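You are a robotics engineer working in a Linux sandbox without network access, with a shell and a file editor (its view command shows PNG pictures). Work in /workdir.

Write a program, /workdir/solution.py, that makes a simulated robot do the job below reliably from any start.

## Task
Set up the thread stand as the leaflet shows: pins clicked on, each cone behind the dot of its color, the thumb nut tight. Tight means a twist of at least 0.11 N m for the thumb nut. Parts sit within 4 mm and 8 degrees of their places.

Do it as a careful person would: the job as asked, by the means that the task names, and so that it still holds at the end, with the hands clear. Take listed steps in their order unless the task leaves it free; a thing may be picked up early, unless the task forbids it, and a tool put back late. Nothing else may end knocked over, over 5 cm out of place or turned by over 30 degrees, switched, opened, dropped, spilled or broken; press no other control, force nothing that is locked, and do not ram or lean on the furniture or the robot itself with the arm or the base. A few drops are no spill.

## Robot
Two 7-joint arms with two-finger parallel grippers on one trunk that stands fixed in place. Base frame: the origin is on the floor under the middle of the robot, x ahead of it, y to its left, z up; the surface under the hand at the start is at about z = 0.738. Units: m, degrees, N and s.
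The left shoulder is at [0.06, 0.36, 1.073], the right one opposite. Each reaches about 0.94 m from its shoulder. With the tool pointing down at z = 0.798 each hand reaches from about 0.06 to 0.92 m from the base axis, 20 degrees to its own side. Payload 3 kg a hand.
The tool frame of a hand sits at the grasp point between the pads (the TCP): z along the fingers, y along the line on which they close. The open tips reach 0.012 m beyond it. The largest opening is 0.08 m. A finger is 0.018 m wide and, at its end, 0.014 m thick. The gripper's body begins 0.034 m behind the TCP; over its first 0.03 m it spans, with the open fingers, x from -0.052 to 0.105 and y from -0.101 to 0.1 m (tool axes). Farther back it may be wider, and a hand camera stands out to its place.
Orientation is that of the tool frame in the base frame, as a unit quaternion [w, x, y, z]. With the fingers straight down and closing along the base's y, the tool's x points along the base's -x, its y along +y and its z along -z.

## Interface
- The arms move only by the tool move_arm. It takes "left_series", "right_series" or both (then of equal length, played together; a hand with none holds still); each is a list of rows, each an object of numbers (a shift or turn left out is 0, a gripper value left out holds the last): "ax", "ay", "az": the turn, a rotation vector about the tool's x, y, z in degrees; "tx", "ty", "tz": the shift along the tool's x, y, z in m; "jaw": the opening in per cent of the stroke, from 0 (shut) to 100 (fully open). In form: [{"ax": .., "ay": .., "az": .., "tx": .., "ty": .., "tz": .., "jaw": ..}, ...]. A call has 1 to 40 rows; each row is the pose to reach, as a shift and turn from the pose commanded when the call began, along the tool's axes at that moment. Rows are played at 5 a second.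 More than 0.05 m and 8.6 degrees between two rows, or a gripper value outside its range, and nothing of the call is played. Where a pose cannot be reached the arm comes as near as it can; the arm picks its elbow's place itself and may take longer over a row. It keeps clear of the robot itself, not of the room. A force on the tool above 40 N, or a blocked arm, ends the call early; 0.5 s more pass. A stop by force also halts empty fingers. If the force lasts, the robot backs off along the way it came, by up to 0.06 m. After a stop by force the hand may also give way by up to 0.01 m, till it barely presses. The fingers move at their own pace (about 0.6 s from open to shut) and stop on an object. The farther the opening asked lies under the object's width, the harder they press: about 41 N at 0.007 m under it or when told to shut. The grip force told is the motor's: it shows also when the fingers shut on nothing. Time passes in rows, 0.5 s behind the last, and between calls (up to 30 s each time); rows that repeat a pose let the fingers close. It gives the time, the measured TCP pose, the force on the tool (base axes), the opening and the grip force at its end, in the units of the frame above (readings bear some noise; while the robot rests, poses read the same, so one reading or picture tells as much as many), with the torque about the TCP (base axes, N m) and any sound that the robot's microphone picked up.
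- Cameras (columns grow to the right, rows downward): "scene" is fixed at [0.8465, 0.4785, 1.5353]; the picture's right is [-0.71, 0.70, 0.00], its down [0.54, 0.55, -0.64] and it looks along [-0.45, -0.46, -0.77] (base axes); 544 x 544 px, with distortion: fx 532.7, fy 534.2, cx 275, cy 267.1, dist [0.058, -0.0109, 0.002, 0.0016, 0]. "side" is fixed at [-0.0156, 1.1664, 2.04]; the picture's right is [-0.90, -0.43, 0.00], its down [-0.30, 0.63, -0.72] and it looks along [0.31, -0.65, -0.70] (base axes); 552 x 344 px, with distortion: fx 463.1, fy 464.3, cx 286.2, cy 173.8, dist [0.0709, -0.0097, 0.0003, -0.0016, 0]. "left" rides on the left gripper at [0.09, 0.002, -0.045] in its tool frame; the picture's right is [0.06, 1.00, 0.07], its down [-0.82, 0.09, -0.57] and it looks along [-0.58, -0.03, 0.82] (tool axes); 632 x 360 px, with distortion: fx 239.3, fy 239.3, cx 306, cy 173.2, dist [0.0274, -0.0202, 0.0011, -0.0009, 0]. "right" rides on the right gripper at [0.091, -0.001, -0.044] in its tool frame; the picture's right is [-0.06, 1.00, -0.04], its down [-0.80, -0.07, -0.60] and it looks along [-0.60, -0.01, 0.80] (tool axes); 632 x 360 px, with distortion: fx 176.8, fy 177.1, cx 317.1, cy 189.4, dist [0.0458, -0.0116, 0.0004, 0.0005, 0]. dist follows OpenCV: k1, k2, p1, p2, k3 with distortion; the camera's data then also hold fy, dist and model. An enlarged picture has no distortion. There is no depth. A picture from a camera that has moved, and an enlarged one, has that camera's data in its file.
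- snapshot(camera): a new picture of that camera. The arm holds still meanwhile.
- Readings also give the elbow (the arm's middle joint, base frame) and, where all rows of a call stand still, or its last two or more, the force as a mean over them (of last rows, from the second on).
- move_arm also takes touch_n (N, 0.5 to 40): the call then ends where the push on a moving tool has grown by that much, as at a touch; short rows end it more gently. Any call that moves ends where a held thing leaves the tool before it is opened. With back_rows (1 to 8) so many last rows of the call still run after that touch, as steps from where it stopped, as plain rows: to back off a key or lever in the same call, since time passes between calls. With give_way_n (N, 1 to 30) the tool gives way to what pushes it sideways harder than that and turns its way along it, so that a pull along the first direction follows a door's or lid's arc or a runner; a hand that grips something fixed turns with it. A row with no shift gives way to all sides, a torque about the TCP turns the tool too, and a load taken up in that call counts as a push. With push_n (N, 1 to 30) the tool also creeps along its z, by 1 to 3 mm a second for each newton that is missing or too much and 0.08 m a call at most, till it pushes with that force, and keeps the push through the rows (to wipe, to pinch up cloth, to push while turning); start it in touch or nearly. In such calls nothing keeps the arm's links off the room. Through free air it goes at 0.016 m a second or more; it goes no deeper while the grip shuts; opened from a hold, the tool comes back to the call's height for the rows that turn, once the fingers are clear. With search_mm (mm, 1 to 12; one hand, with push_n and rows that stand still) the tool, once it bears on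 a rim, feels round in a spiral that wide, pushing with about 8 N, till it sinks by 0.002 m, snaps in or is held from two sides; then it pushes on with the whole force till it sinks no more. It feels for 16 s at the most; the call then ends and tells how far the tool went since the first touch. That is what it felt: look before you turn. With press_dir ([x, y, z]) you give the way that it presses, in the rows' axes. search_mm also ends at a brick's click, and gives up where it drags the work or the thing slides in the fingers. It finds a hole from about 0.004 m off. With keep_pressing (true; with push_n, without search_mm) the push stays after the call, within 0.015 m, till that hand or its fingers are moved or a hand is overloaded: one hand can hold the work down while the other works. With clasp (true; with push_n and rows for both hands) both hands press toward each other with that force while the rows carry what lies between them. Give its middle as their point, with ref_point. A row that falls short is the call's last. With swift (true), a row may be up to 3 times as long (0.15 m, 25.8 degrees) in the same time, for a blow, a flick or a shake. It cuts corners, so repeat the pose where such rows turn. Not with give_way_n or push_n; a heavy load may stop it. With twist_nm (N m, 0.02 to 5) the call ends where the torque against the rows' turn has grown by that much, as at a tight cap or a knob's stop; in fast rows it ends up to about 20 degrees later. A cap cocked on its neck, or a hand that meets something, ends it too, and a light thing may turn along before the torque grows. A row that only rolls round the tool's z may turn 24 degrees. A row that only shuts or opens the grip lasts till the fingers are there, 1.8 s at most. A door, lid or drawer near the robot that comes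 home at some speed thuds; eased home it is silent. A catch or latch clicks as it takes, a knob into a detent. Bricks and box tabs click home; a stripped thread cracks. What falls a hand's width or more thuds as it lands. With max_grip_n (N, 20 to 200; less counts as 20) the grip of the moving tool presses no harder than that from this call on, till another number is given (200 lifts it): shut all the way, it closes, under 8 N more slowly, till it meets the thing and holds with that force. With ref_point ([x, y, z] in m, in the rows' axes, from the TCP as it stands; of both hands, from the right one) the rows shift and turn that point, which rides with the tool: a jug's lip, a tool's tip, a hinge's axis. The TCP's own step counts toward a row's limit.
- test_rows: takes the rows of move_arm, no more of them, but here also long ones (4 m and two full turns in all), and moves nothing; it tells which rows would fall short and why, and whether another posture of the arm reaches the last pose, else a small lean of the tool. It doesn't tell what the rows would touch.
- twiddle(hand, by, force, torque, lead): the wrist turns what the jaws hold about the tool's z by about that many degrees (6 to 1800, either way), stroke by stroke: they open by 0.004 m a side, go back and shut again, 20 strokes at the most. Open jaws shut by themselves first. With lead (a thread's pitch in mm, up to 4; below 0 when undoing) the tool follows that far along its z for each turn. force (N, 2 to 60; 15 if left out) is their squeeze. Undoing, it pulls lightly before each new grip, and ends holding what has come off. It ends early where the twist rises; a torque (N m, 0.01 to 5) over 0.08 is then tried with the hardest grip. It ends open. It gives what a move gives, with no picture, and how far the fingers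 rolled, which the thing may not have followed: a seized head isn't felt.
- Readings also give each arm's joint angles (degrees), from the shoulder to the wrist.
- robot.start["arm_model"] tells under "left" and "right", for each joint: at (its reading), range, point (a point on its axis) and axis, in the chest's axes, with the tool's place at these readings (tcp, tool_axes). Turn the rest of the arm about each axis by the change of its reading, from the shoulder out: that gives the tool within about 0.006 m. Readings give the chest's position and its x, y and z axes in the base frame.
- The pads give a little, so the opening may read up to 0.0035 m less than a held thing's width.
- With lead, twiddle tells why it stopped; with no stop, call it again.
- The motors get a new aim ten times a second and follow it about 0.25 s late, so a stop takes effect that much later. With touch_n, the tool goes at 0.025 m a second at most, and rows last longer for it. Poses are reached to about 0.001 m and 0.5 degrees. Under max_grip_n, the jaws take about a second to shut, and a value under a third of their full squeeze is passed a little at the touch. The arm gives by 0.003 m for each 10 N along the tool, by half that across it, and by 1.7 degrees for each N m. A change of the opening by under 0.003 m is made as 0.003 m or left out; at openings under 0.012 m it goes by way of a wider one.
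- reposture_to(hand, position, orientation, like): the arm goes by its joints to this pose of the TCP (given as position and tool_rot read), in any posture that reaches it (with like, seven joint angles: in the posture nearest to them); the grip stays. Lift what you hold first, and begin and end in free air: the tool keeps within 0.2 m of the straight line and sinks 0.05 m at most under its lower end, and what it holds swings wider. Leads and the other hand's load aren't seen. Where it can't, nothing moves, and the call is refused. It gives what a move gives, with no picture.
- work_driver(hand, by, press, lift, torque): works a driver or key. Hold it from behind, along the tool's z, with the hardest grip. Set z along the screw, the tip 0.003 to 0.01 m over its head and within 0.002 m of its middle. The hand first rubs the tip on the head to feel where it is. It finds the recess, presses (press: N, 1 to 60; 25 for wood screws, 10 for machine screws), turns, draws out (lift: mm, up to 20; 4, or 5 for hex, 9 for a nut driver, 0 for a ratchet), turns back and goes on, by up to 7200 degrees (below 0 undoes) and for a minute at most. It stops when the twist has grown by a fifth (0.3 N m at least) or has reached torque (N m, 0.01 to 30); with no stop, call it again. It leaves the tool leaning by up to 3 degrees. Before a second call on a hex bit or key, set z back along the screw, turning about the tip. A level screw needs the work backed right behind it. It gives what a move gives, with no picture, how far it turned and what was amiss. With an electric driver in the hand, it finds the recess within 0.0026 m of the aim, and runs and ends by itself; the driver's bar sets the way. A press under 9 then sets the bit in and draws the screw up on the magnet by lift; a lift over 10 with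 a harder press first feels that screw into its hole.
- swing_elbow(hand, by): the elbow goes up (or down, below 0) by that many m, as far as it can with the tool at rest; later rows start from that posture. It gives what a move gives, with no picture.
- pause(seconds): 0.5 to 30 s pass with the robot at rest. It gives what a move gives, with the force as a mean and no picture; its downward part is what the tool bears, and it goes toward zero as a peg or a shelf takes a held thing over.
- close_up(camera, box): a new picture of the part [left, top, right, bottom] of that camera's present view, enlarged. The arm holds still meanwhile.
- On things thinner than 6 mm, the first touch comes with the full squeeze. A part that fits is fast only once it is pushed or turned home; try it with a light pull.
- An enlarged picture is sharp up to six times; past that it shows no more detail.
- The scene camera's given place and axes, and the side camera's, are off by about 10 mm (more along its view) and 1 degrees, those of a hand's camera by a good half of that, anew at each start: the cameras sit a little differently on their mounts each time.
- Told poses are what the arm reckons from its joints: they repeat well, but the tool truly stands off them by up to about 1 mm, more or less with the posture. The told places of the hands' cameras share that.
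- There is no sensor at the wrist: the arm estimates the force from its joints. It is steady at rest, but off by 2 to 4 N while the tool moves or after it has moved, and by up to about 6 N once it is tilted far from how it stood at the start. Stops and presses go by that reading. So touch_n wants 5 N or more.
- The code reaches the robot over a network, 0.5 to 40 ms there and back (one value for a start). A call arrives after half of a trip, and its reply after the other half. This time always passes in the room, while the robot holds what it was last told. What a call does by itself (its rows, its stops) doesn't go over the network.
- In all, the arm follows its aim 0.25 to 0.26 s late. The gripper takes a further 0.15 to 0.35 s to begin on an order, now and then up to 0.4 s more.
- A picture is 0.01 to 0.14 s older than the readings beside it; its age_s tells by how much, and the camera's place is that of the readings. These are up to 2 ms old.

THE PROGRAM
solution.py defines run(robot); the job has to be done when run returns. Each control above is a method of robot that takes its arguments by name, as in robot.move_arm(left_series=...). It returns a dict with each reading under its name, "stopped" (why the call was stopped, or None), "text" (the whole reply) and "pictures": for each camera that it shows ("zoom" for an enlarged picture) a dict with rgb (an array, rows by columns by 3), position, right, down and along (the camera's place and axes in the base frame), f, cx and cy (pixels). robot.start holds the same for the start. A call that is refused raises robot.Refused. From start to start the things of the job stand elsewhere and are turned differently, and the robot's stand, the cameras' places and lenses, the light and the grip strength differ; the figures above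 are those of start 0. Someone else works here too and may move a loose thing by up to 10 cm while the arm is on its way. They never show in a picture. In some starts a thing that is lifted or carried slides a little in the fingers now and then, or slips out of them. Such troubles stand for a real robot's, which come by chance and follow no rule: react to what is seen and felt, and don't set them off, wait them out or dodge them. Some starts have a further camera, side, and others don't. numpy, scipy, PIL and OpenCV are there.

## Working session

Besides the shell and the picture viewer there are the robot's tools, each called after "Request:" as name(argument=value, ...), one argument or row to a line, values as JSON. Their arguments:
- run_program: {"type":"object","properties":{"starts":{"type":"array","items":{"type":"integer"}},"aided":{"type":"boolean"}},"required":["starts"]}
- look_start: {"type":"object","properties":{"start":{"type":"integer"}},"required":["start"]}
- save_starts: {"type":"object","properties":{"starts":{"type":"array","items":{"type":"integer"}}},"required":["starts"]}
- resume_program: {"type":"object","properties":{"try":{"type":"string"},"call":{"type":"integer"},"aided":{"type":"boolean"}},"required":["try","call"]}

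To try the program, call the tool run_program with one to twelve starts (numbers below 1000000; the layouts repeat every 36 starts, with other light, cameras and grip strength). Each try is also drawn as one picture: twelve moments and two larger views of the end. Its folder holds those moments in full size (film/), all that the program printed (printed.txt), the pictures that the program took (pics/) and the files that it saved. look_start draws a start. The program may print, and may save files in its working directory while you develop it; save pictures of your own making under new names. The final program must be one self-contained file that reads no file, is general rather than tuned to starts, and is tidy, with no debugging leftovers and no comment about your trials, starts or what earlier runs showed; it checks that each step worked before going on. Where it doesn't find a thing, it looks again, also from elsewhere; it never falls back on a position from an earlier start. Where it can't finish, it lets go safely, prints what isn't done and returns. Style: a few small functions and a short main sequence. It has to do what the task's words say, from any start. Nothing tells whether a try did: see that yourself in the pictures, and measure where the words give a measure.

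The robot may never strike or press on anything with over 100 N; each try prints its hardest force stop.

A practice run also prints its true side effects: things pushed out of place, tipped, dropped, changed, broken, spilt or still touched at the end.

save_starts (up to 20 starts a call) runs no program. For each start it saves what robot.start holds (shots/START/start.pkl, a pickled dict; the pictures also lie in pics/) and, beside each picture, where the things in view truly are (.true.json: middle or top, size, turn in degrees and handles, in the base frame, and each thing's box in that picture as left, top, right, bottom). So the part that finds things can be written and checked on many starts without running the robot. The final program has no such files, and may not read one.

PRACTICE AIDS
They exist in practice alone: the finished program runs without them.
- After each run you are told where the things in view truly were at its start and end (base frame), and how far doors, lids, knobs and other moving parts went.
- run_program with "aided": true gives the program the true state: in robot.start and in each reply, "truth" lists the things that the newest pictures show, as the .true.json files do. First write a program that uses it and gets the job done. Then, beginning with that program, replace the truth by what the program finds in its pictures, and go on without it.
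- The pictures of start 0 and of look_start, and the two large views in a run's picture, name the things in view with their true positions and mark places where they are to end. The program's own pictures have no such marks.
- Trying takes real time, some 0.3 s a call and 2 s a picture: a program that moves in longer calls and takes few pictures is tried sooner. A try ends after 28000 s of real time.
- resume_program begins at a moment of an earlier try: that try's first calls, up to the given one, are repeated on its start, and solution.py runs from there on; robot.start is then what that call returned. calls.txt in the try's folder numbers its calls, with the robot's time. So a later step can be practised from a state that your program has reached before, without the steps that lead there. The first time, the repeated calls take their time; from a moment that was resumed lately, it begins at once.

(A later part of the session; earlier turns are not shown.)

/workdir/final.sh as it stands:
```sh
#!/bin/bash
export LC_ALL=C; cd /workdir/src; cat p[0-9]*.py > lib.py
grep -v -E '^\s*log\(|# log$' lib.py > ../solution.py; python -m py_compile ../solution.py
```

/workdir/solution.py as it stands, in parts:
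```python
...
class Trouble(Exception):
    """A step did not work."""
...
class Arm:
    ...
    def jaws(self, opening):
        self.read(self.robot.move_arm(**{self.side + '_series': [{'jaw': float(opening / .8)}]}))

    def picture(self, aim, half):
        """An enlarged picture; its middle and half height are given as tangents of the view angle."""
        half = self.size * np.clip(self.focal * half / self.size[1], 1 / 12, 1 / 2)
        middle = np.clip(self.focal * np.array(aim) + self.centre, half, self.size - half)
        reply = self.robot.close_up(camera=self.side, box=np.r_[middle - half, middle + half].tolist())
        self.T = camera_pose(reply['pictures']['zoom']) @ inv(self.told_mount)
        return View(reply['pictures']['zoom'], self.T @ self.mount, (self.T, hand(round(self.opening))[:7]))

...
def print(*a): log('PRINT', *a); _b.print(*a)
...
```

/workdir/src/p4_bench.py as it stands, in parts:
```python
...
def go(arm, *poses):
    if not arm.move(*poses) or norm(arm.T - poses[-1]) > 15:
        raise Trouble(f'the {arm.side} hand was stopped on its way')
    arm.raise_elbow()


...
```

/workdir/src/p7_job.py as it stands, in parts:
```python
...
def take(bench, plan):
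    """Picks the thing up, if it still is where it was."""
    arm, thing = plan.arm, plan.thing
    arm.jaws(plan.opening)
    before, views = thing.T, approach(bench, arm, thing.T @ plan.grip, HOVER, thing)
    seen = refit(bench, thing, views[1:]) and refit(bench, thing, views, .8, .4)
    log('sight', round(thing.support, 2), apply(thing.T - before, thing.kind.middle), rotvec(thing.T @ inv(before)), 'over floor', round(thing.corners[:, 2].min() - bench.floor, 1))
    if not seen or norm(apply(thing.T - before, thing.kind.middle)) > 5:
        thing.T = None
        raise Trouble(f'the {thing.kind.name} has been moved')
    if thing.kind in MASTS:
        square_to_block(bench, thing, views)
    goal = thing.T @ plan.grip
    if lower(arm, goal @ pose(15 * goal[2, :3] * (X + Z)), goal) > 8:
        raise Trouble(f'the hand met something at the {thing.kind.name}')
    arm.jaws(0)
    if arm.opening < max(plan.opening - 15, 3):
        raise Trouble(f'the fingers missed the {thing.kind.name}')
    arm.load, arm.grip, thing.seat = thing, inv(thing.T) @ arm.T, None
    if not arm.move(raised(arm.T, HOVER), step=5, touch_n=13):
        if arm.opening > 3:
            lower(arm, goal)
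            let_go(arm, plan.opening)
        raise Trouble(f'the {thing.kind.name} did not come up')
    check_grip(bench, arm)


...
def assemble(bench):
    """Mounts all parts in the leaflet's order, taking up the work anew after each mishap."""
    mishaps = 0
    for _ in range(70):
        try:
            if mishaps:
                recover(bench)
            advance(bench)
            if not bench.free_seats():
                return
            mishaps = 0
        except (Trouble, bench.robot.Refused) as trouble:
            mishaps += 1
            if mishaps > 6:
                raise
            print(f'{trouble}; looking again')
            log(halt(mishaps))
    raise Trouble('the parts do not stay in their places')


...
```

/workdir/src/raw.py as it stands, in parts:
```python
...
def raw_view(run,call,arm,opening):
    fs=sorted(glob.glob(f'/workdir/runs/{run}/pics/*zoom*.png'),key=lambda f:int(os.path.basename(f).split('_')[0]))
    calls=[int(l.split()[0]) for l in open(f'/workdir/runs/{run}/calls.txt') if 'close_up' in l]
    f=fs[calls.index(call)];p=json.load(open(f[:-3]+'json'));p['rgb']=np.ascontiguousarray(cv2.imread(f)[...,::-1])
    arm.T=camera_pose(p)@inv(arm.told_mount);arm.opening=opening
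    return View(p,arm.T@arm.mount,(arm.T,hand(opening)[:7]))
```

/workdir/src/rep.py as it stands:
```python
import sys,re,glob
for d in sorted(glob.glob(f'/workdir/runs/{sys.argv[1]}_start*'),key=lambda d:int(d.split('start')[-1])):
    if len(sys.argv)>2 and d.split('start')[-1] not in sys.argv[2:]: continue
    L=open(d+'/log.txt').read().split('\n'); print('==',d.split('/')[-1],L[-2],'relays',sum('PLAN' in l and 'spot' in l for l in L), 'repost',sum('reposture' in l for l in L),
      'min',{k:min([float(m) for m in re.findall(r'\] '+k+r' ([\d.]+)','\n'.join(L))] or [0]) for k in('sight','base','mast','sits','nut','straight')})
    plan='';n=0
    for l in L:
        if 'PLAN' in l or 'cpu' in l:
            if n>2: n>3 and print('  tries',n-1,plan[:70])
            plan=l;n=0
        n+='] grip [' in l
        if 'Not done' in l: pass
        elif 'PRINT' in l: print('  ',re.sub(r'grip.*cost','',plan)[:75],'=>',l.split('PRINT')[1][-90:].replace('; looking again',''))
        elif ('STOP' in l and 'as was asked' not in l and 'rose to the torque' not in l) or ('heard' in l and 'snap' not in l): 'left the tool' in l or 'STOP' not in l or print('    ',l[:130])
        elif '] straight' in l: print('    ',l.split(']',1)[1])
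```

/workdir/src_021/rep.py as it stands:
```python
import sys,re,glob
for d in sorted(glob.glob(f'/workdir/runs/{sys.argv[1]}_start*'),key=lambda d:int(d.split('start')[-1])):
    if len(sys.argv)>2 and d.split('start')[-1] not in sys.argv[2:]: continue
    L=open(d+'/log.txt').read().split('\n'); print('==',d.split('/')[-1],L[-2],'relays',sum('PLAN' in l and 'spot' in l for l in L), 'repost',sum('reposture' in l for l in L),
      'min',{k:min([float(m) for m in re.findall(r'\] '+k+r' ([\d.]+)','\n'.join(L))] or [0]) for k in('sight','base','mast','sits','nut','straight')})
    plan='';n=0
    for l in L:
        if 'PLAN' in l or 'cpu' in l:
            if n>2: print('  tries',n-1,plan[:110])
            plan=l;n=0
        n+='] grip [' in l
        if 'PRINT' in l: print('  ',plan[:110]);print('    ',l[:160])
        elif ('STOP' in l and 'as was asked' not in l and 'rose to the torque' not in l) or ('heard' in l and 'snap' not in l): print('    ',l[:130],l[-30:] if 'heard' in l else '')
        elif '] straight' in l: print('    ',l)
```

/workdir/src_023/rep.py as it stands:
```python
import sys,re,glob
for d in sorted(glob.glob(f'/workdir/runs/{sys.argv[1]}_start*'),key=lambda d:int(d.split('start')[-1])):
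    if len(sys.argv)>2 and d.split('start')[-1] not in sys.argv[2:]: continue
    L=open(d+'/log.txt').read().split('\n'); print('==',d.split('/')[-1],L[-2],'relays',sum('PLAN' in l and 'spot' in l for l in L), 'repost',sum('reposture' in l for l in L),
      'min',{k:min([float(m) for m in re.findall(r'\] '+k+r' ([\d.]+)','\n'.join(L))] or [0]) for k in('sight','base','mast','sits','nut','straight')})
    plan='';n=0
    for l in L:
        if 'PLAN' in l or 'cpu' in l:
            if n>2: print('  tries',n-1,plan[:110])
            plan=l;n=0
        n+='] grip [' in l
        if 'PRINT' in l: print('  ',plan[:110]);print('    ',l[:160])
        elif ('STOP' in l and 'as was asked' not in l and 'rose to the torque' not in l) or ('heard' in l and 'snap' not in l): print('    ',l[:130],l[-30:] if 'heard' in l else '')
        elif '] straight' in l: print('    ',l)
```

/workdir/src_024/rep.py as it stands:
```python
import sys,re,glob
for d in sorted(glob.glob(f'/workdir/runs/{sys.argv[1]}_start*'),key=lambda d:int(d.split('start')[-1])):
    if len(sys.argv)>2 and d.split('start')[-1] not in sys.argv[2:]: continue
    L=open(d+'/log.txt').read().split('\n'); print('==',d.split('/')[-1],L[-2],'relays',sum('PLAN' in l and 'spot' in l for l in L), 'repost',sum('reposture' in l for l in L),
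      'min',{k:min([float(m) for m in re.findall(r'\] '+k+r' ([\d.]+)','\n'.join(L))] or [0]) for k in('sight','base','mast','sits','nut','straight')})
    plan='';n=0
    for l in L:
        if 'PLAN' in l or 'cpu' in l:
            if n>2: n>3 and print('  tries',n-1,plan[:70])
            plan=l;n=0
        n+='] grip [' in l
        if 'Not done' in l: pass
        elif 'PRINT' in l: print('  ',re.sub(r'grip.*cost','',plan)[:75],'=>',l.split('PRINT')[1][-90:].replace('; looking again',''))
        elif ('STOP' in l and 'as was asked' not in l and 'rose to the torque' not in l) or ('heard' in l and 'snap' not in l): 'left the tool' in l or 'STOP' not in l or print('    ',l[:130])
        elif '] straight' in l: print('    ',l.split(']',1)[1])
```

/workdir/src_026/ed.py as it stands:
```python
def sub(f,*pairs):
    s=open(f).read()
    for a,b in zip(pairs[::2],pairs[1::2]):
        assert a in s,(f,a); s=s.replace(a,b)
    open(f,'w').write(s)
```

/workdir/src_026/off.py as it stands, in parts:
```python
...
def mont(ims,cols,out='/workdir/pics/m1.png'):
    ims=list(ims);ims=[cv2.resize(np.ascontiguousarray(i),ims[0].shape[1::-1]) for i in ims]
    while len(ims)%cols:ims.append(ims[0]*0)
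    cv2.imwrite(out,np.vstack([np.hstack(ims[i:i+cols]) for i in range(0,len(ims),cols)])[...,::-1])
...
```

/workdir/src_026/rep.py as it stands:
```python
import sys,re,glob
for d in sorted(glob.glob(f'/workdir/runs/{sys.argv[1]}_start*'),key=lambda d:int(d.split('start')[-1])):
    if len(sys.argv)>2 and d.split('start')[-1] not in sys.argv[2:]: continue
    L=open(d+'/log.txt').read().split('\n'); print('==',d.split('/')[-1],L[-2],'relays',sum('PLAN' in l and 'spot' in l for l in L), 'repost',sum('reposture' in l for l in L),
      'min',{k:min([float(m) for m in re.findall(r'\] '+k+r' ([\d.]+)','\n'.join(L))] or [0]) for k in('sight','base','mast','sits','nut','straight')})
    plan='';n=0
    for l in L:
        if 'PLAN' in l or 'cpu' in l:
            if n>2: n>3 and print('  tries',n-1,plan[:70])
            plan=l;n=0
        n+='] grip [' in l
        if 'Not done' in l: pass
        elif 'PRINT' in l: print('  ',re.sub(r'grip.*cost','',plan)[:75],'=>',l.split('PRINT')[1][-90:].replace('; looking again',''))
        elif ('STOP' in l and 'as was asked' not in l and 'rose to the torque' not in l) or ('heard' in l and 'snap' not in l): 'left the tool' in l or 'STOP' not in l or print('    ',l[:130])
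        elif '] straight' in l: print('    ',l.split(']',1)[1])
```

```bash
cd /workdir/src; python rep.py 028 | cut -c1-170; grep -h -A1 "via home" ../runs/028*/log.txt | cut -c1-140; n=$(grep -n "PLAN cone" ../runs/028_start135/log.txt | tail -3 | head -1 | cut -d: -f1); tail -n +$n ../runs/028_start135/log.txt | grep -v "survey\|elbow\|swung\|None\|Not done" | cut -c1-170
```

```text
== 028_start129 [1435|c879|v328] cpu 152 relays 5 repost 1 min {'sight': 0.62, 'base': 0.5, 'mast': 0.66, 'sits': 0.61, 'nut': 0.72, 'straight': 0.69}
   [222|c160|v73] PLAN pin [555. -34. 796.] right lean -0  3 -> [-99 -18 0] =>  the pin does not go on
   [852|c561|v205] PLAN lower mast [ 672. -256. 812.] right lean -0  3 -> [ 0  =>  the lower mast does not go on
   [1074|c729|v271] PLAN thumb nut [ 579. -226. 763.] right lean -0  4 -> [ 0  =>  the thumb nut does not go on
      straight 0.69 [-0. -0. -2.4]
== 028_start133 [1569|c931|v356] cpu 226 relays 4 repost 2 min {'sight': 0.14, 'base': 0.39, 'mast': 0.56, 'sits': 0.63, 'nut': 0.68, 'straight': 0.84}
   [138|c129|v66] PLAN pin [654. 254. 754.] left lean -52  9 -> [ 99 -18 0] =>  the pin does not go on
   [539|c360|v143] PLAN holder [586. -42. 765.] right lean -0  4 -> [ 99 -18 1 =>  the holder does not go on
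   [856|c564|v219] PLAN cone [822. 411. 784.] left lean -0  3 -> [-33 -18 17] =>  the cone has been moved
   [1109|c723|v281] PLAN upper mast [ 612. -194. 810.] left lean -0  5 -> [ 0  =>  the upper mast does not go on
      straight 0.84 [-0.1 -0.4 -2.7]
== 028_start135 [1206|c762|v283] cpu 246 relays 5 repost 1 min {'sight': 0.61, 'base': 0.52, 'mast': 0, 'sits': 0.6, 'nut': 0, 'straight': 0}
   [222|c161|v73] PLAN pin [ 601. -154. 783.] right lean -0  3 -> [-33 -18 0] =>  the pin does not go on
   [965|c592|v212] PLAN cone [428. 258. 783.] right lean -0  5 -> [ 99 -18 17] =>  the cone did not come up
   [1048|c664|v246] PLAN cone [428. 260. 781.] right lean -0  5 -> [ 99 -18 17 =>  the right hand was stopped on its way
   [1155|c740|v281] PLAN cone [503. 141. 782.] left lean -0  4 -> [ 99 -18 17] =>  the cone did not come up
   [1155|c740|v281] PLAN cone [503. 141. 782.] left lean -0  4 -> [ 99 -18 17] =>  Giving up: too many troubles
== 028_start137 [1648|c1004|v375] cpu 218 relays 6 repost 1 min {'sight': 0.57, 'base': 0.41, 'mast': 0.59, 'sits': 0.56, 'nut': 0.71, 'straight': 0.73}
   [152|c138|v71] PLAN pin [507. -21. 747.] right lean -52  8 -> [ 99 -18 0] =>  the pin does not go on
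   [820|c527|v189] PLAN cone [721. 111. 773.] left lean -0  3 -> [-99 -18 17] =>  the cone does not go on
   [958|c635|v237] PLAN cone [784. 221. 774.] left lean -0  3 -> [ 33 -18 17] =>  the left hand was stopped on its way
   [1245|c827|v309] PLAN guide bar [ 739. -142. 749.] right lean -0  6 -> [ 0. =>  the guide bar does not go on
      straight 0.73 [ 0. 0. -2.1]
[530|c366|v145] via home
[539|c369|v145] joints [ 52. 39. -25. 94. -96. 1. 116.] [-19. -7. 21. -12. -65. 14. 51.] drift 77
--
[185|c136|v66] via home
[194|c139|v66] joints [ 12. 18. -2. 128. 114. 21. 46.] [ 15. -1. -15. 1. -0. 4. 3.] drift 5
--
[508|c340|v138] via home
[517|c343|v138] joints [ 4. 29. 7. 108. 118. 25. -138.] [ 13. -2. -15. 1. 1. 6. 5.] drift 7
--
[590|c384|v149] via home
[602|c387|v149] joints [ 39. 8. 5. 142. 106. 16. 51.] [ 9. -0. -9. 0. 0. 1. 0.] drift 1
--
[618|c411|v157] via home
[626|c414|v157] joints [ 1. 32. 26. 108. 72. 25. -114.] [ 10. -3. -11. -1. 8. 5. -3.] drift 5
[965|c592|v212] PLAN cone [428. 258. 783.] right lean -0 grip [-0. 0. 60.] open 49 cost 5 -> [ 99 -18 17]
[972|c595|v212] joints [ 55. 39. 5. 83. -4. 58. -125.] [ 17. -3. -22. 1. 17. -2. -9.] drift 14
[974|c598|v214] sight 0.82 [-0.6 0.1 -1.1] [ 0. -0. -0.] over floor 1.1
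[978|c599|v214] lower [-0.2 0.6 0. ] [-0.7 0.6 -1.7]
[982|c601|v214] move_arm STOP stopped in row 13 (right hand): the held thing left the tool; the commanded pose is now the measured one
[984|c602|v214] move_arm STOP stopped in row 8 (right hand): the force on the tool changed by as much as was asked; the commanded pose now lies on the row's line, as far 
[984|c602|v214] lower [-0.2 0.9 29.1] [ 0. 0.9 -1.6]
[988|c604|v214] PRINT the cone did not come up; looking again
[1048|c664|v246] base 0.52 [607.1 -11.4 760.3] [ -0. 0. -53.9]
[1048|c664|v246] PLAN cone [428. 260. 781.] right lean -0 grip [ 0. 0. 60.] open 49 cost 5 -> [ 99 -18 17]
[1081|c670|v246] joints [ 41. 42. 24. 82. -18. 60. -147.] [ 3. -1. -4. 0. 3. -1. -2.] drift 2
[1083|c673|v248] sight 0.88 [ 0.1 -0.1 0.7] [ 0. 0. -0.] over floor 1.3
[1086|c674|v248] lower [ 0.3 -0.2 0. ] [ 0.1 0.4 -1.8]
[1091|c677|v249] grip [(0.81)] [ 0.2 0.4 -0.5] [0.1 0.7 0. ] 37.5
[1094|c679|v249] move_arm STOP stopped in row 11 (right hand): the held thing left the tool; the commanded pose is now the measured one ['heard: thud']
[1094|c679|v249] PRINT the right hand was stopped on its way; looking again
[1155|c740|v281] base 0.53 [606.8 -11.2 760.6] [ -0. 0. -53.9]
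[1155|c740|v281] PLAN cone [503. 141. 782.] left lean -0 grip [-0. -0. 60.] open 49 cost 4 -> [ 99 -18 17]
[1179|c743|v281] joints [ 7. 4. 20. 138. -2. 39. 4.] [-13. 0. 13. -0. -1. -0. 1.] drift 2
[1181|c746|v283] sight 0.87 [ 1.1 0.1 -1.7] [-0. 0. -0.1] over floor -0.2
[1185|c747|v283] lower [-0.4 -0.2 0.5] [ 0.5 -1.9 1.7]
[1189|c749|v283] move_arm STOP stopped in row 10 (left hand): the held thing left the tool; the commanded pose is now the measured one
[1190|c750|v283] move_arm STOP stopped in row 4 (left hand): the force on the tool changed by as much as was asked; the commanded pose now lies on the row's line, as far 
[1190|c750|v283] lower [-1.1 -0.2 30. ] [-1.5 -0.7 3.4]
[1194|c752|v283] PRINT the cone did not come up; looking again
[1194|c752|v283] PRINT Giving up: too many troubles
[1206|c762|v283] cpu 246
```

```bash
cd /workdir/src; python - <<'E'
from ed import sub
sub('p7_job.py',"""touch_n=13):
        if arm.opening > 3:""","""touch_n=13):
        arm.jaws(0)
        if arm.opening > 3:""","if mishaps > 6:","if mishaps > 8:")
sub('p4_bench.py',"raise Trouble(f'the {arm.side} hand was stopped on its way')","raise Trouble(f'the {arm.side} hand was stopped on its way, or lost its load')")
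E
../final.sh; awk 'length>120 {print FILENAME":"FNR": "length": "$0}' ../solution.py
```

```text
(no output)
```

Request:
run_program(
  starts=[249,250,251,252,253,254,255,256,257,258,259,260],
)

```text
start 249: the program ran to its end; ended at 1096 s after 609 calls; force stops 0; side effects: none; picture: runs/029_start249/film.png
truly, at the start (base frame, m): thread stand base middle [0.655, 0.043, 0.77], turned -123.0 degrees; cone holder middle [0.475, -0.193, 0.769], turned -51.0 degrees; red thread cone middle [0.746, 0.26, 0.788], turned -10.0 degrees; cone holder middle [0.343, -0.135, 0.769], turned 35.0 degrees; blue thread cone middle [0.827, 0.202, 0.788], turned 55.0 degrees; cone holder middle [0.648, -0.148, 0.769], turned -169.0 degrees; yellow thread cone middle [0.865, 0.308, 0.788], turned 79.0 degrees; cone holder middle [0.511, -0.246, 0.769], turned 47.0 degrees; black thread cone middle [0.783, 0.362, 0.788], turned -166.0 degrees; lower mast middle [0.635, -0.193, 0.806], turned 153.0 degrees; upper mast middle [0.587, -0.258, 0.814], turned 44.0 degrees; thread guide bar middle [0.76, -0.023, 0.763], turned 51.0 degrees; spool pin middle [0.646, 0.206, 0.79], turned -106.0 degrees; spool pin middle [0.573, 0.149, 0.79], turned -46.0 degrees; spool pin middle [0.538, 0.056, 0.759], turned 4.0 degrees; spool pin middle [0.507, 0.015, 0.759], turned -16.0 degrees
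truly, at the end (base frame, m): thread stand base middle [0.655, 0.043, 0.77], turned -123.0 degrees; cone holder middle [0.586, -0.029, 0.8], turned -78.0 degrees; red thread cone middle [0.693, 0.137, 0.823], turned -25.0 degrees; cone holder middle [0.693, 0.137, 0.8], turned -161.0 degrees; blue thread cone middle [0.658, 0.081, 0.823], turned -50.0 degrees; cone holder middle [0.658, 0.081, 0.8], turned -5.0 degrees; yellow thread cone middle [0.622, 0.025, 0.823], turned -10.0 degrees; cone holder middle [0.622, 0.025, 0.8], turned -73.0 degrees; black thread cone middle [0.587, -0.028, 0.823], turned 74.0 degrees; lower mast middle [0.691, 0.019, 0.825], turned 143.0 degrees; upper mast middle [0.692, 0.019, 0.923], turned -33.0 degrees; thread guide bar middle [0.691, 0.019, 0.97], turned 54.0 degrees; spool pin middle [0.621, 0.026, 0.808], turned -17.0 degrees; spool pin middle [0.585, -0.03, 0.808], turned 60.0 degrees; spool pin middle [0.657, 0.081, 0.808], turned -28.0 degrees; spool pin middle [0.694, 0.136, 0.808], turned 104.0 degrees

start 250: the program ran to its end; ended at 1116 s after 593 calls; force stops 0; side effects: none; picture: runs/029_start250/film.png
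truly, at the start (base frame, m): thread stand base middle [0.681, -0.002, 0.757], turned -142.0 degrees; cone holder middle [0.418, -0.159, 0.756], turned 66.0 degrees; red thread cone middle [0.913, 0.213, 0.776], turned 131.0 degrees; cone holder middle [0.365, -0.109, 0.756], turned -169.0 degrees; blue thread cone middle [0.789, 0.174, 0.776], turned 137.0 degrees; cone holder middle [0.497, -0.265, 0.756], turned -24.0 degrees; yellow thread cone middle [0.761, 0.306, 0.776], turned -176.0 degrees; cone holder middle [0.635, -0.189, 0.756], turned -141.0 degrees; black thread cone middle [0.879, 0.153, 0.776], turned -117.0 degrees; lower mast middle [0.581, -0.307, 0.793], turned 42.0 degrees; upper mast middle [0.63, -0.244, 0.801], turned 61.0 degrees; thread guide bar middle [0.761, -0.065, 0.75], turned 43.0 degrees; spool pin middle [0.667, 0.205, 0.746], turned 131.0 degrees; spool pin middle [0.62, 0.109, 0.746], turned -87.0 degrees; spool pin middle [0.563, 0.044, 0.777], turned -5.0 degrees; spool pin middle [0.484, -0.053, 0.746], turned 62.0 degrees
truly, at the end (base frame, m): thread stand base middle [0.681, -0.002, 0.757], turned -142.0 degrees; cone holder middle [0.592, -0.048, 0.787], turned 64.0 degrees; red thread cone middle [0.749, 0.072, 0.811], turned 26.0 degrees; cone holder middle [0.696, 0.032, 0.787], turned -32.0 degrees; blue thread cone middle [0.697, 0.032, 0.811], turned 47.0 degrees; cone holder middle [0.644, -0.008, 0.787], turned 141.0 degrees; yellow thread cone middle [0.644, -0.008, 0.811], turned 154.0 degrees; cone holder middle [0.748, 0.073, 0.788], turned -6.0 degrees; black thread cone middle [0.593, -0.048, 0.811], turned -116.0 degrees; lower mast middle [0.707, -0.037, 0.812], turned 129.0 degrees; upper mast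 middle [0.707, -0.037, 0.91], turned 127.0 degrees; thread guide bar middle [0.707, -0.037, 0.957], turned 36.0 degrees; spool pin middle [0.696, 0.032, 0.795], turned 98.0 degrees; spool pin middle [0.748, 0.073, 0.796], turned 100.0 degrees; spool pin middle [0.644, -0.008, 0.796], turned 113.0 degrees; spool pin middle [0.592, -0.049, 0.795], turned 115.0 degrees

start 251: the program ran to its end; ended at 1076 s after 577 calls; force stops 0; side effects: none; picture: runs/029_start251/film.png
truly, at the start (base frame, m): thread stand base middle [0.68, 0.03, 0.762], turned -136.0 degrees; cone holder middle [0.427, -0.164, 0.761], turned 171.0 degrees; red thread cone middle [0.927, 0.211, 0.78], turned 47.0 degrees; cone holder middle [0.53, 0.042, 0.761], turned -49.0 degrees; blue thread cone middle [0.833, 0.183, 0.78], turned 72.0 degrees; cone holder middle [0.506, -0.273, 0.761], turned -52.0 degrees; yellow thread cone middle [0.85, 0.275, 0.78], turned 40.0 degrees; cone holder middle [0.5, -0.088, 0.761], turned 75.0 degrees; black thread cone middle [0.866, 0.099, 0.78], turned 176.0 degrees; lower mast middle [0.609, -0.209, 0.798], turned -129.0 degrees; upper mast middle [0.549, -0.262, 0.805], turned -58.0 degrees; thread guide bar middle [0.77, -0.061, 0.755], turned 44.0 degrees; spool pin middle [0.683, 0.219, 0.782], turned -69.0 degrees; spool pin middle [0.646, 0.125, 0.782], turned 159.0 degrees; spool pin middle [0.587, 0.117, 0.782], turned -37.0 degrees; spool pin middle [0.49, 0.011, 0.751], turned -15.0 degrees
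truly, at the end (base frame, m): thread stand base middle [0.68, 0.03, 0.762], turned -136.0 degrees; cone holder middle [0.691, 0.066, 0.792], turned -153.0 degrees; red thread cone middle [0.738, 0.11, 0.815], turned -43.0 degrees; cone holder middle [0.597, -0.027, 0.792], turned -137.0 degrees; blue thread cone middle [0.692, 0.067, 0.815], turned 87.0 degrees; cone holder middle [0.738, 0.111, 0.792], turned -35.0 degrees; yellow thread cone middle [0.644, 0.02, 0.815], turned -65.0 degrees; cone holder middle [0.644, 0.019, 0.792], turned -30.0 degrees; black thread cone middle [0.598, -0.027, 0.815], turned -154.0 degrees; lower mast middle [0.711, -0.002, 0.817], turned -135.0 degrees; upper mast middle [0.711, -0.002, 0.914], turned -134.0 degrees; thread guide bar middle [0.711, -0.002, 0.962], turned 43.0 degrees; spool pin middle [0.644, 0.019, 0.8], turned -94.0 degrees; spool pin middle [0.597, -0.027, 0.8], turned -157.0 degrees; spool pin middle [0.691, 0.065, 0.8], turned 53.0 degrees; spool pin middle [0.739, 0.111, 0.8], turned 120.0 degrees

start 252: the program ran to its end; ended at 1169 s after 653 calls; force stops 0; side effects: none; picture: runs/029_start252/film.png
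truly, at the start (base frame, m): thread stand base middle [0.466, 0.098, 0.77], turned -89.0 degrees; cone holder middle [0.59, -0.263, 0.769], turned -81.0 degrees; red thread cone middle [0.381, 0.372, 0.789], turned -141.0 degrees; cone holder middle [0.383, -0.242, 0.769], turned 102.0 degrees; blue thread cone middle [0.527, 0.306, 0.789], turned 96.0 degrees; cone holder middle [0.454, -0.17, 0.769], turned 141.0 degrees; yellow thread cone middle [0.432, 0.271, 0.789], turned 132.0 degrees; cone holder middle [0.528, -0.231, 0.769], turned 2.0 degrees; black thread cone middle [0.457, 0.379, 0.789], turned -83.0 degrees; lower mast middle [0.594, -0.136, 0.806], turned -89.0 degrees; upper mast middle [0.595, -0.216, 0.814], turned -89.0 degrees; thread guide bar middle [0.591, 0.101, 0.763], turned 82.0 degrees; spool pin middle [0.337, 0.193, 0.759], turned 57.0 degrees; spool pin middle [0.338, 0.106, 0.79], turned 150.0 degrees; spool pin middle [0.338, 0.023, 0.79], turned 128.0 degrees; spool pin middle [0.365, -0.045, 0.79], turned 74.0 degrees
truly, at the end (base frame, m): thread stand base middle [0.466, 0.098, 0.77], turned -89.0 degrees; cone holder middle [0.446, 0.197, 0.8], turned -51.0 degrees; red thread cone middle [0.445, 0.197, 0.824], turned -96.0 degrees; cone holder middle [0.447, 0.131, 0.8], turned -31.0 degrees; blue thread cone middle [0.447, 0.131, 0.823], turned 111.0 degrees; cone holder middle [0.449, -0.001, 0.8], turned 142.0 degrees; yellow thread cone middle [0.448, 0.066, 0.824], turned 132.0 degrees; cone holder middle [0.449, 0.065, 0.8], turned -12.0 degrees; black thread cone middle [0.449, -0.002, 0.824], turned -83.0 degrees; lower mast middle [0.51, 0.099, 0.825], turned -3.0 degrees; upper mast middle [0.51, 0.099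, 0.923], turned 0.0 degrees; thread guide bar middle [0.51, 0.099, 0.97], turned 89.0 degrees; spool pin middle [0.446, 0.197, 0.808], turned 18.0 degrees; spool pin middle [0.447, 0.131, 0.808], turned 148.0 degrees; spool pin middle [0.449, 0.065, 0.808], turned 142.0 degrees; spool pin middle [0.45, -0.001, 0.808], turned 60.0 degrees
the holder has been moved; looking again

start 253: the program ran to its end; ended at 1131 s after 624 calls; force stops 0; side effects: none; picture: runs/029_start253/film.png
truly, at the start (base frame, m): thread stand base middle [0.443, 0.07, 0.76], turned -80.0 degrees; cone holder middle [0.511, -0.112, 0.759], turned 28.0 degrees; red thread cone middle [0.322, 0.344, 0.779], turned -137.0 degrees; cone holder middle [0.324, -0.273, 0.759], turned 88.0 degrees; blue thread cone middle [0.444, 0.325, 0.779], turned 139.0 degrees; cone holder middle [0.29, -0.088, 0.759], turned -91.0 degrees; yellow thread cone middle [0.39, 0.27, 0.779], turned -20.0 degrees; cone holder middle [0.377, -0.274, 0.759], turned 124.0 degrees; black thread cone middle [0.382, 0.401, 0.779], turned 86.0 degrees; lower mast middle [0.568, -0.213, 0.796], turned 14.0 degrees; upper mast middle [0.561, -0.134, 0.804], turned -175.0 degrees; thread guide bar middle [0.545, 0.102, 0.753], turned -72.0 degrees; spool pin middle [0.292, 0.267, 0.749], turned 140.0 degrees; spool pin middle [0.316, 0.088, 0.78], turned 131.0 degrees; spool pin middle [0.277, 0.038, 0.78], turned -128.0 degrees; spool pin middle [0.294, -0.014, 0.78], turned -156.0 degrees
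truly, at the end (base frame, m): thread stand base middle [0.443, 0.07, 0.76], turned -80.0 degrees; cone holder middle [0.432, 0.035, 0.79], turned -33.0 degrees; red thread cone middle [0.409, 0.162, 0.814], turned 103.0 degrees; cone holder middle [0.42, 0.099, 0.791], turned -33.0 degrees; blue thread cone middle [0.42, 0.1, 0.814], turned 109.0 degrees; cone holder middle [0.443, -0.031, 0.79], turned -60.0 degrees; yellow thread cone middle [0.432, 0.035, 0.814], turned -79.0 degrees; cone holder middle [0.409, 0.164, 0.79], turned -17.0 degrees; black thread cone middle [0.443, -0.031, 0.814], turned 26.0 degrees; lower mast middle [0.487, 0.077, 0.815], turned -83.0 degrees; upper mast middle [0.487, 0.077, 0.913], turned -170.0 degrees; thread guide bar middle [0.487, 0.078, 0.96], turned 98.0 degrees; spool pin middle [0.409, 0.164, 0.798], turned 11.0 degrees; spool pin middle [0.42, 0.099, 0.799], turned 176.0 degrees; spool pin middle [0.443, -0.031, 0.799], turned -79.0 degrees; spool pin middle [0.432, 0.034, 0.798], turned 130.0 degrees

start 254: the program ran to its end; ended at 1189 s after 660 calls; force stops 0; side effects: none; picture: runs/029_start254/film.png
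truly, at the start (base frame, m): thread stand base middle [0.691, 0.023, 0.757], turned -134.0 degrees; cone holder middle [0.422, -0.183, 0.756], turned 60.0 degrees; red thread cone middle [0.877, 0.234, 0.776], turned -69.0 degrees; cone holder middle [0.599, -0.342, 0.756], turned -32.0 degrees; blue thread cone middle [0.842, 0.315, 0.776], turned 55.0 degrees; cone holder middle [0.533, -0.294, 0.756], turned -84.0 degrees; yellow thread cone middle [0.884, 0.164, 0.776], turned 66.0 degrees; cone holder middle [0.46, -0.134, 0.756], turned 61.0 degrees; black thread cone middle [0.792, 0.189, 0.776], turned 11.0 degrees; lower mast middle [0.6, -0.293, 0.793], turned -136.0 degrees; upper mast middle [0.649, -0.23, 0.801], turned 52.0 degrees; thread guide bar middle [0.773, -0.036, 0.747], turned 42.0 degrees; spool pin middle [0.659, 0.182, 0.746], turned 173.0 degrees; spool pin middle [0.593, 0.106, 0.777], turned 91.0 degrees; spool pin middle [0.576, 0.042, 0.777], turned -102.0 degrees; spool pin middle [0.493, -0.033, 0.746], turned 152.0 degrees
truly, at the end (base frame, m): thread stand base middle [0.691, 0.022, 0.757], turned -134.0 degrees; cone holder middle [0.701, 0.059, 0.788], turned -72.0 degrees; red thread cone middle [0.746, 0.106, 0.811], turned -9.0 degrees; cone holder middle [0.747, 0.106, 0.787], turned -44.0 degrees; blue thread cone middle [0.701, 0.058, 0.811], turned 54.0 degrees; cone holder middle [0.61, -0.037, 0.787], turned -174.0 degrees; yellow thread cone middle [0.655, 0.01, 0.811], turned -24.0 degrees; cone holder middle [0.655, 0.011, 0.787], turned -104.0 degrees; black thread cone middle [0.611, -0.039, 0.811], turned -18.0 degrees; lower mast middle [0.723, -0.008, 0.812], turned -137.0 degrees; upper mast middle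 [0.723, -0.008, 0.91], turned -42.0 degrees; thread guide bar middle [0.723, -0.008, 0.957], turned -136.0 degrees; spool pin middle [0.747, 0.106, 0.795], turned 151.0 degrees; spool pin middle [0.656, 0.011, 0.795], turned -89.0 degrees; spool pin middle [0.61, -0.037, 0.795], turned 31.0 degrees; spool pin middle [0.702, 0.059, 0.796], turned -56.0 degrees
the fingers missed the holder; looking again

start 255: the program ran to its end; ended at 1135 s after 596 calls; force stops 0; side effects: none; picture: runs/029_start255/film.png
truly, at the start (base frame, m): thread stand base middle [0.655, -0.004, 0.769], turned -136.0 degrees; cone holder middle [0.676, -0.159, 0.768], turned -173.0 degrees; red thread cone middle [0.944, 0.258, 0.788], turned -117.0 degrees; cone holder middle [0.42, -0.054, 0.768], turned -79.0 degrees; blue thread cone middle [0.862, 0.312, 0.788], turned 162.0 degrees; cone holder middle [0.466, -0.155, 0.768], turned -119.0 degrees; yellow thread cone middle [0.9, 0.127, 0.788], turned 178.0 degrees; cone holder middle [0.541, -0.311, 0.765], turned -123.0 degrees; black thread cone middle [0.849, 0.19, 0.788], turned 81.0 degrees; lower mast middle [0.559, -0.236, 0.805], turned 134.0 degrees; upper mast middle [0.619, -0.184, 0.813], turned -39.0 degrees; thread guide bar middle [0.776, -0.036, 0.762], turned 50.0 degrees; spool pin middle [0.684, 0.216, 0.789], turned -38.0 degrees; spool pin middle [0.627, 0.18, 0.789], turned 96.0 degrees; spool pin middle [0.586, 0.103, 0.789], turned 136.0 degrees; spool pin middle [0.477, 0.002, 0.758], turned 16.0 degrees
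truly, at the end (base frame, m): thread stand base middle [0.655, -0.004, 0.769], turned -136.0 degrees; cone holder middle [0.572, -0.061, 0.799], turned 23.0 degrees; red thread cone middle [0.713, 0.078, 0.823], turned 137.0 degrees; cone holder middle [0.666, 0.031, 0.799], turned 58.0 degrees; blue thread cone middle [0.667, 0.032, 0.823], turned 147.0 degrees; cone holder middle [0.618, -0.015, 0.799], turned 48.0 degrees; yellow thread cone middle [0.618, -0.016, 0.823], turned 88.0 degrees; cone holder middle [0.713, 0.078, 0.799], turned -157.0 degrees; black thread cone middle [0.571, -0.06, 0.823], turned 97.0 degrees; lower mast middle [0.686, -0.036, 0.824], turned 133.0 degrees; upper mast middle [0.686, -0.036, 0.922], turned -134.0 degrees; thread guide bar middle [0.686, -0.036, 0.969], turned 42.0 degrees; spool pin middle [0.619, -0.015, 0.807], turned -53.0 degrees; spool pin middle [0.666, 0.031, 0.807], turned -143.0 degrees; spool pin middle [0.713, 0.077, 0.807], turned -86.0 degrees; spool pin middle [0.571, -0.061, 0.807], turned 119.0 degrees

start 256: the program ran to its end; ended at 1658 s after 964 calls; force stops 0; side effects: none; picture: runs/029_start256/film.png
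truly, at the start (base frame, m): thread stand base middle [0.707, 0.031, 0.769], turned -130.0 degrees; cone holder middle [0.481, -0.251, 0.768], turned -20.0 degrees; red thread cone middle [0.939, 0.212, 0.788], turned 21.0 degrees; cone holder middle [0.473, -0.171, 0.768], turned 161.0 degrees; blue thread cone middle [0.902, 0.147, 0.788], turned -16.0 degrees; cone holder middle [0.543, -0.097, 0.768], turned -59.0 degrees; yellow thread cone middle [0.845, 0.296, 0.788], turned -114.0 degrees; cone holder middle [0.673, -0.273, 0.765], turned 24.0 degrees; black thread cone middle [0.822, 0.219, 0.788], turned 64.0 degrees; lower mast middle [0.577, -0.288, 0.805], turned 139.0 degrees; upper mast middle [0.633, -0.231, 0.813], turned 55.0 degrees; thread guide bar middle [0.801, -0.097, 0.76], turned 32.0 degrees; spool pin middle [0.716, 0.196, 0.758], turned 41.0 degrees; spool pin middle [0.659, 0.138, 0.758], turned 22.0 degrees; spool pin middle [0.606, 0.09, 0.758], turned -82.0 degrees; spool pin middle [0.546, 0.034, 0.758], turned 171.0 degrees
truly, at the end (base frame, m): thread stand base middle [0.707, 0.031, 0.769], turned -130.0 degrees; cone holder middle [0.714, 0.068, 0.799], turned 160.0 degrees; red thread cone middle [0.758, 0.119, 0.823], turned -69.0 degrees; cone holder middle [0.672, 0.018, 0.799], turned -35.0 degrees; blue thread cone middle [0.713, 0.068, 0.823], turned -119.0 degrees; cone holder middle [0.629, -0.033, 0.799], turned 79.0 degrees; yellow thread cone middle [0.672, 0.017, 0.823], turned -69.0 degrees; cone holder middle [0.758, 0.118, 0.799], turned -80.0 degrees; black thread cone middle [0.629, -0.033, 0.823], turned 49.0 degrees; lower mast middle [0.741, 0.002, 0.824], turned -130.0 degrees; upper mast middle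 [0.741, 0.002, 0.922], turned 142.0 degrees; thread guide bar middle [0.741, 0.002, 0.969], turned -132.0 degrees; spool pin middle [0.715, 0.068, 0.807], turned 125.0 degrees; spool pin middle [0.672, 0.018, 0.807], turned -170.0 degrees; spool pin middle [0.757, 0.119, 0.807], turned 96.0 degrees; spool pin middle [0.629, -0.033, 0.807], turned -99.0 degrees
the pin is not where it was put; looking again
the holder has been moved; looking again
the cone did not come up; looking again
the guide bar is not where it was put; looking again

start 257: the program ran to its end; ended at 1114 s after 613 calls; force stops 0; side effects: none; picture: runs/029_start257/film.png
truly, at the start (base frame, m): thread stand base middle [0.702, 0.133, 0.768], turned -136.0 degrees; cone holder middle [0.553, -0.164, 0.767], turned 117.0 degrees; red thread cone middle [0.8, 0.417, 0.787], turned -67.0 degrees; cone holder middle [0.47, -0.143, 0.767], turned 68.0 degrees; blue thread cone middle [0.872, 0.273, 0.787], turned -156.0 degrees; cone holder middle [0.594, -0.053, 0.767], turned -63.0 degrees; yellow thread cone middle [0.869, 0.368, 0.787], turned -118.0 degrees; cone holder middle [0.369, -0.034, 0.767], turned 67.0 degrees; black thread cone middle [0.799, 0.326, 0.787], turned 48.0 degrees; lower mast middle [0.653, -0.128, 0.804], turned 135.0 degrees; upper mast middle [0.604, -0.191, 0.812], turned 150.0 degrees; thread guide bar middle [0.794, 0.041, 0.761], turned -128.0 degrees; spool pin middle [0.708, 0.303, 0.758], turned -3.0 degrees; spool pin middle [0.639, 0.222, 0.758], turned -51.0 degrees; spool pin middle [0.578, 0.141, 0.758], turned -116.0 degrees; spool pin middle [0.533, 0.104, 0.788], turned -26.0 degrees
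truly, at the end (base frame, m): thread stand base middle [0.702, 0.133, 0.768], turned -136.0 degrees; cone holder middle [0.761, 0.215, 0.798], turned -4.0 degrees; red thread cone middle [0.761, 0.215, 0.822], turned -7.0 degrees; cone holder middle [0.714, 0.17, 0.798], turned 114.0 degrees; blue thread cone middle [0.713, 0.17, 0.822], turned -142.0 degrees; cone holder middle [0.666, 0.123, 0.799], turned -93.0 degrees; yellow thread cone middle [0.666, 0.123, 0.822], turned 137.0 degrees; cone holder middle [0.619, 0.078, 0.798], turned -39.0 degrees; black thread cone middle [0.618, 0.078, 0.822], turned 63.0 degrees; lower mast middle [0.733, 0.102, 0.823], turned 131.0 degrees; upper mast middle [0.733, 0.101, 0.921], turned 133.0 degrees; thread guide bar middle [0.733, 0.101, 0.968], turned -138.0 degrees; spool pin middle [0.761, 0.215, 0.807], turned 104.0 degrees; spool pin middle [0.666, 0.123, 0.807], turned 126.0 degrees; spool pin middle [0.713, 0.169, 0.806], turned 97.0 degrees; spool pin middle [0.619, 0.077, 0.807], turned -40.0 degrees

start 258: the program ran to its end; ended at 1085 s after 568 calls; force stops 0; side effects: none; picture: runs/029_start258/film.png
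truly, at the start (base frame, m): thread stand base middle [0.681, 0.013, 0.758], turned -133.0 degrees; cone holder middle [0.48, -0.275, 0.754], turned -55.0 degrees; red thread cone middle [0.918, 0.232, 0.776], turned -103.0 degrees; cone holder middle [0.349, -0.118, 0.757], turned 89.0 degrees; blue thread cone middle [0.915, 0.15, 0.776], turned 164.0 degrees; cone holder middle [0.435, -0.078, 0.757], turned -82.0 degrees; yellow thread cone middle [0.814, 0.197, 0.776], turned 16.0 degrees; cone holder middle [0.526, -0.141, 0.757], turned -11.0 degrees; black thread cone middle [0.81, 0.318, 0.776], turned 31.0 degrees; lower mast middle [0.586, -0.29, 0.794], turned -141.0 degrees; upper mast middle [0.638, -0.23, 0.801], turned 58.0 degrees; thread guide bar middle [0.792, -0.039, 0.751], turned -138.0 degrees; spool pin middle [0.702, 0.226, 0.747], turned -147.0 degrees; spool pin middle [0.615, 0.112, 0.778], turned 148.0 degrees; spool pin middle [0.551, 0.067, 0.778], turned -57.0 degrees; spool pin middle [0.521, 0.009, 0.778], turned 15.0 degrees
truly, at the end (base frame, m): thread stand base middle [0.681, 0.013, 0.758], turned -133.0 degrees; cone holder middle [0.735, 0.098, 0.788], turned 93.0 degrees; red thread cone middle [0.735, 0.097, 0.811], turned -148.0 degrees; cone holder middle [0.645, 0.0, 0.788], turned -75.0 degrees; blue thread cone middle [0.689, 0.049, 0.811], turned 75.0 degrees; cone holder middle [0.69, 0.05, 0.788], turned 113.0 degrees; yellow thread cone middle [0.645, 0.001, 0.811], turned 1.0 degrees; cone holder middle [0.601, -0.048, 0.788], turned -160.0 degrees; black thread cone middle [0.6, -0.048, 0.811], turned -164.0 degrees; lower mast middle [0.713, -0.017, 0.813], turned -47.0 degrees; upper mast middle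 [0.713, -0.017, 0.91], turned -43.0 degrees; thread guide bar middle [0.713, -0.017, 0.958], turned -135.0 degrees; spool pin middle [0.735, 0.097, 0.796], turned 90.0 degrees; spool pin middle [0.646, 0.0, 0.796], turned -30.0 degrees; spool pin middle [0.6, -0.048, 0.796], turned 124.0 degrees; spool pin middle [0.69, 0.049, 0.796], turned -149.0 degrees

start 259: the program ran to its end; ended at 1179 s after 629 calls; force stops 0; side effects: none; picture: runs/029_start259/film.png
truly, at the start (base frame, m): thread stand base middle [0.669, 0.035, 0.76], turned -130.0 degrees; cone holder middle [0.367, -0.113, 0.759], turned -91.0 degrees; red thread cone middle [0.858, 0.173, 0.778], turned 154.0 degrees; cone holder middle [0.398, -0.184, 0.759], turned 1.0 degrees; blue thread cone middle [0.74, 0.317, 0.778], turned -70.0 degrees; cone holder middle [0.542, -0.145, 0.759], turned 178.0 degrees; yellow thread cone middle [0.823, 0.257, 0.778], turned 10.0 degrees; cone holder middle [0.48, -0.234, 0.759], turned -159.0 degrees; black thread cone middle [0.766, 0.213, 0.778], turned 83.0 degrees; lower mast middle [0.644, -0.217, 0.796], turned -114.0 degrees; upper mast middle [0.599, -0.283, 0.804], turned 46.0 degrees; thread guide bar middle [0.751, -0.06, 0.751], turned 30.0 degrees; spool pin middle [0.626, 0.175, 0.749], turned 75.0 degrees; spool pin middle [0.596, 0.116, 0.749], turned -62.0 degrees; spool pin middle [0.559, 0.07, 0.749], turned -4.0 degrees; spool pin middle [0.447, -0.057, 0.749], turned 159.0 degrees
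truly, at the end (base frame, m): thread stand base middle [0.669, 0.035, 0.76], turned -130.0 degrees; cone holder middle [0.676, 0.072, 0.79], turned 112.0 degrees; red thread cone middle [0.718, 0.122, 0.813], turned 34.0 degrees; cone holder middle [0.719, 0.122, 0.79], turned 34.0 degrees; blue thread cone middle [0.675, 0.071, 0.813], turned -40.0 degrees; cone holder middle [0.591, -0.029, 0.79], turned -148.0 degrees; yellow thread cone middle [0.633, 0.022, 0.813], turned -80.0 degrees; cone holder middle [0.634, 0.022, 0.79], turned 21.0 degrees; black thread cone middle [0.59, -0.03, 0.813], turned 68.0 degrees; lower mast middle [0.703, 0.007, 0.815], turned -41.0 degrees; upper mast middle [0.703, 0.006, 0.913], turned -129.0 degrees; thread guide bar middle [0.703, 0.007, 0.96], turned 47.0 degrees; spool pin middle [0.677, 0.072, 0.798], turned 110.0 degrees; spool pin middle [0.719, 0.123, 0.798], turned 91.0 degrees; spool pin middle [0.634, 0.022, 0.798], turned 124.0 degrees; spool pin middle [0.592, -0.029, 0.798], turned -79.0 degrees

start 260: the program ran to its end; ended at 1296 s after 741 calls; force stops 0; side effects: none; picture: runs/029_start260/film.png
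truly, at the start (base frame, m): thread stand base middle [0.609, 0.076, 0.768], turned -131.0 degrees; cone holder middle [0.514, -0.13, 0.767], turned -164.0 degrees; red thread cone middle [0.703, 0.363, 0.786], turned -23.0 degrees; cone holder middle [0.364, 0.001, 0.767], turned -173.0 degrees; blue thread cone middle [0.746, 0.222, 0.786], turned 13.0 degrees; cone holder middle [0.33, -0.071, 0.767], turned -30.0 degrees; yellow thread cone middle [0.682, 0.283, 0.786], turned 116.0 degrees; cone holder middle [0.414, -0.204, 0.767], turned -159.0 degrees; black thread cone middle [0.778, 0.323, 0.786], turned -30.0 degrees; lower mast middle [0.581, -0.18, 0.804], turned 47.0 degrees; upper mast middle [0.537, -0.248, 0.812], turned 67.0 degrees; thread guide bar middle [0.689, 0.008, 0.761], turned 48.0 degrees; spool pin middle [0.572, 0.268, 0.757], turned 42.0 degrees; spool pin middle [0.499, 0.185, 0.788], turned -111.0 degrees; spool pin middle [0.457, 0.12, 0.756], turned 132.0 degrees; spool pin middle [0.449, 0.062, 0.788], turned -37.0 degrees
truly, at the end (base frame, m): thread stand base middle [0.609, 0.076, 0.768], turned -131.0 degrees; cone holder middle [0.531, 0.013, 0.798], turned 31.0 degrees; red thread cone middle [0.66, 0.162, 0.822], turned 53.0 degrees; cone holder middle [0.617, 0.113, 0.798], turned -172.0 degrees; blue thread cone middle [0.617, 0.112, 0.821], turned 74.0 degrees; cone holder middle [0.66, 0.162, 0.798], turned -105.0 degrees; yellow thread cone middle [0.574, 0.062, 0.821], turned 147.0 degrees; cone holder middle [0.573, 0.063, 0.798], turned 82.0 degrees; black thread cone middle [0.53, 0.014, 0.822], turned 146.0 degrees; lower mast middle [0.642, 0.047, 0.823], turned 50.0 degrees; upper mast middle [0.642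, 0.047, 0.921], turned -38.0 degrees; thread guide bar middle [0.642, 0.047, 0.968], turned 47.0 degrees; spool pin middle [0.574, 0.063, 0.806], turned 126.0 degrees; spool pin middle [0.617, 0.113, 0.806], turned -154.0 degrees; spool pin middle [0.531, 0.013, 0.806], turned -71.0 degrees; spool pin middle [0.66, 0.163, 0.806], turned -113.0 degrees
the pin slipped out of the fingers; looking again
the left hand was stopped on its way, or lost its load; looking again
```

```bash
cd /workdir; cp solution.py final_029.py; cp -r src src_029; cd src; cat > rawpic.py <<'E'
from off import *
def calls(run): return [l.split()[3] for l in open(f'/workdir/runs/{run}/calls.txt') if l[0].isdigit()]
def pic(run,call,back=0):
    fs=sorted(glob.glob(f'/workdir/runs/{run}/pics/*zoom*.png'),key=lambda f:int(os.path.basename(f).split('_')[0]))
    return np.ascontiguousarray(cv2.imread(fs[calls(run)[:call].count('close_up')-1-back])[::-1,::-1,::-1])
def mishaps(run):
    P=[i for i,c in enumerate(calls(run)) if c=='pause'];return P[:-2:2]
def nuts(n):
    ims=[]
    for d in sorted(glob.glob(f'/workdir/runs/{n}_*')):
        run=os.path.basename(d);C=calls(run);k=max(i for i,c in enumerate(C) if c=='twiddle');print(run[-3:],C.count('twiddle'),end='; ')
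        ims.append(cv2.putText(cv2.resize(pic(run,k,-1),(316,180)),run[-3:],(5,20),0,.6,(255,0,255),2))
    return ims
E
cat > a.py <<'E'
from rawpic import *
ims=nuts('029')
for run,k,B in (('029_start254',0,(1,0)),('029_start256',0,(2,1,0)),('029_start256',3,(2,1,0))):
    ims+=[pic(run,mishaps(run)[k],b) for b in B]
mont(ims,4)
E
python a.py
```

```text
249 5; 250 5; 251 5; 252 5; 253 5; 254 5; 255 5; 256 5; 257 5; 258 5; 259 5; 260 5; 
```

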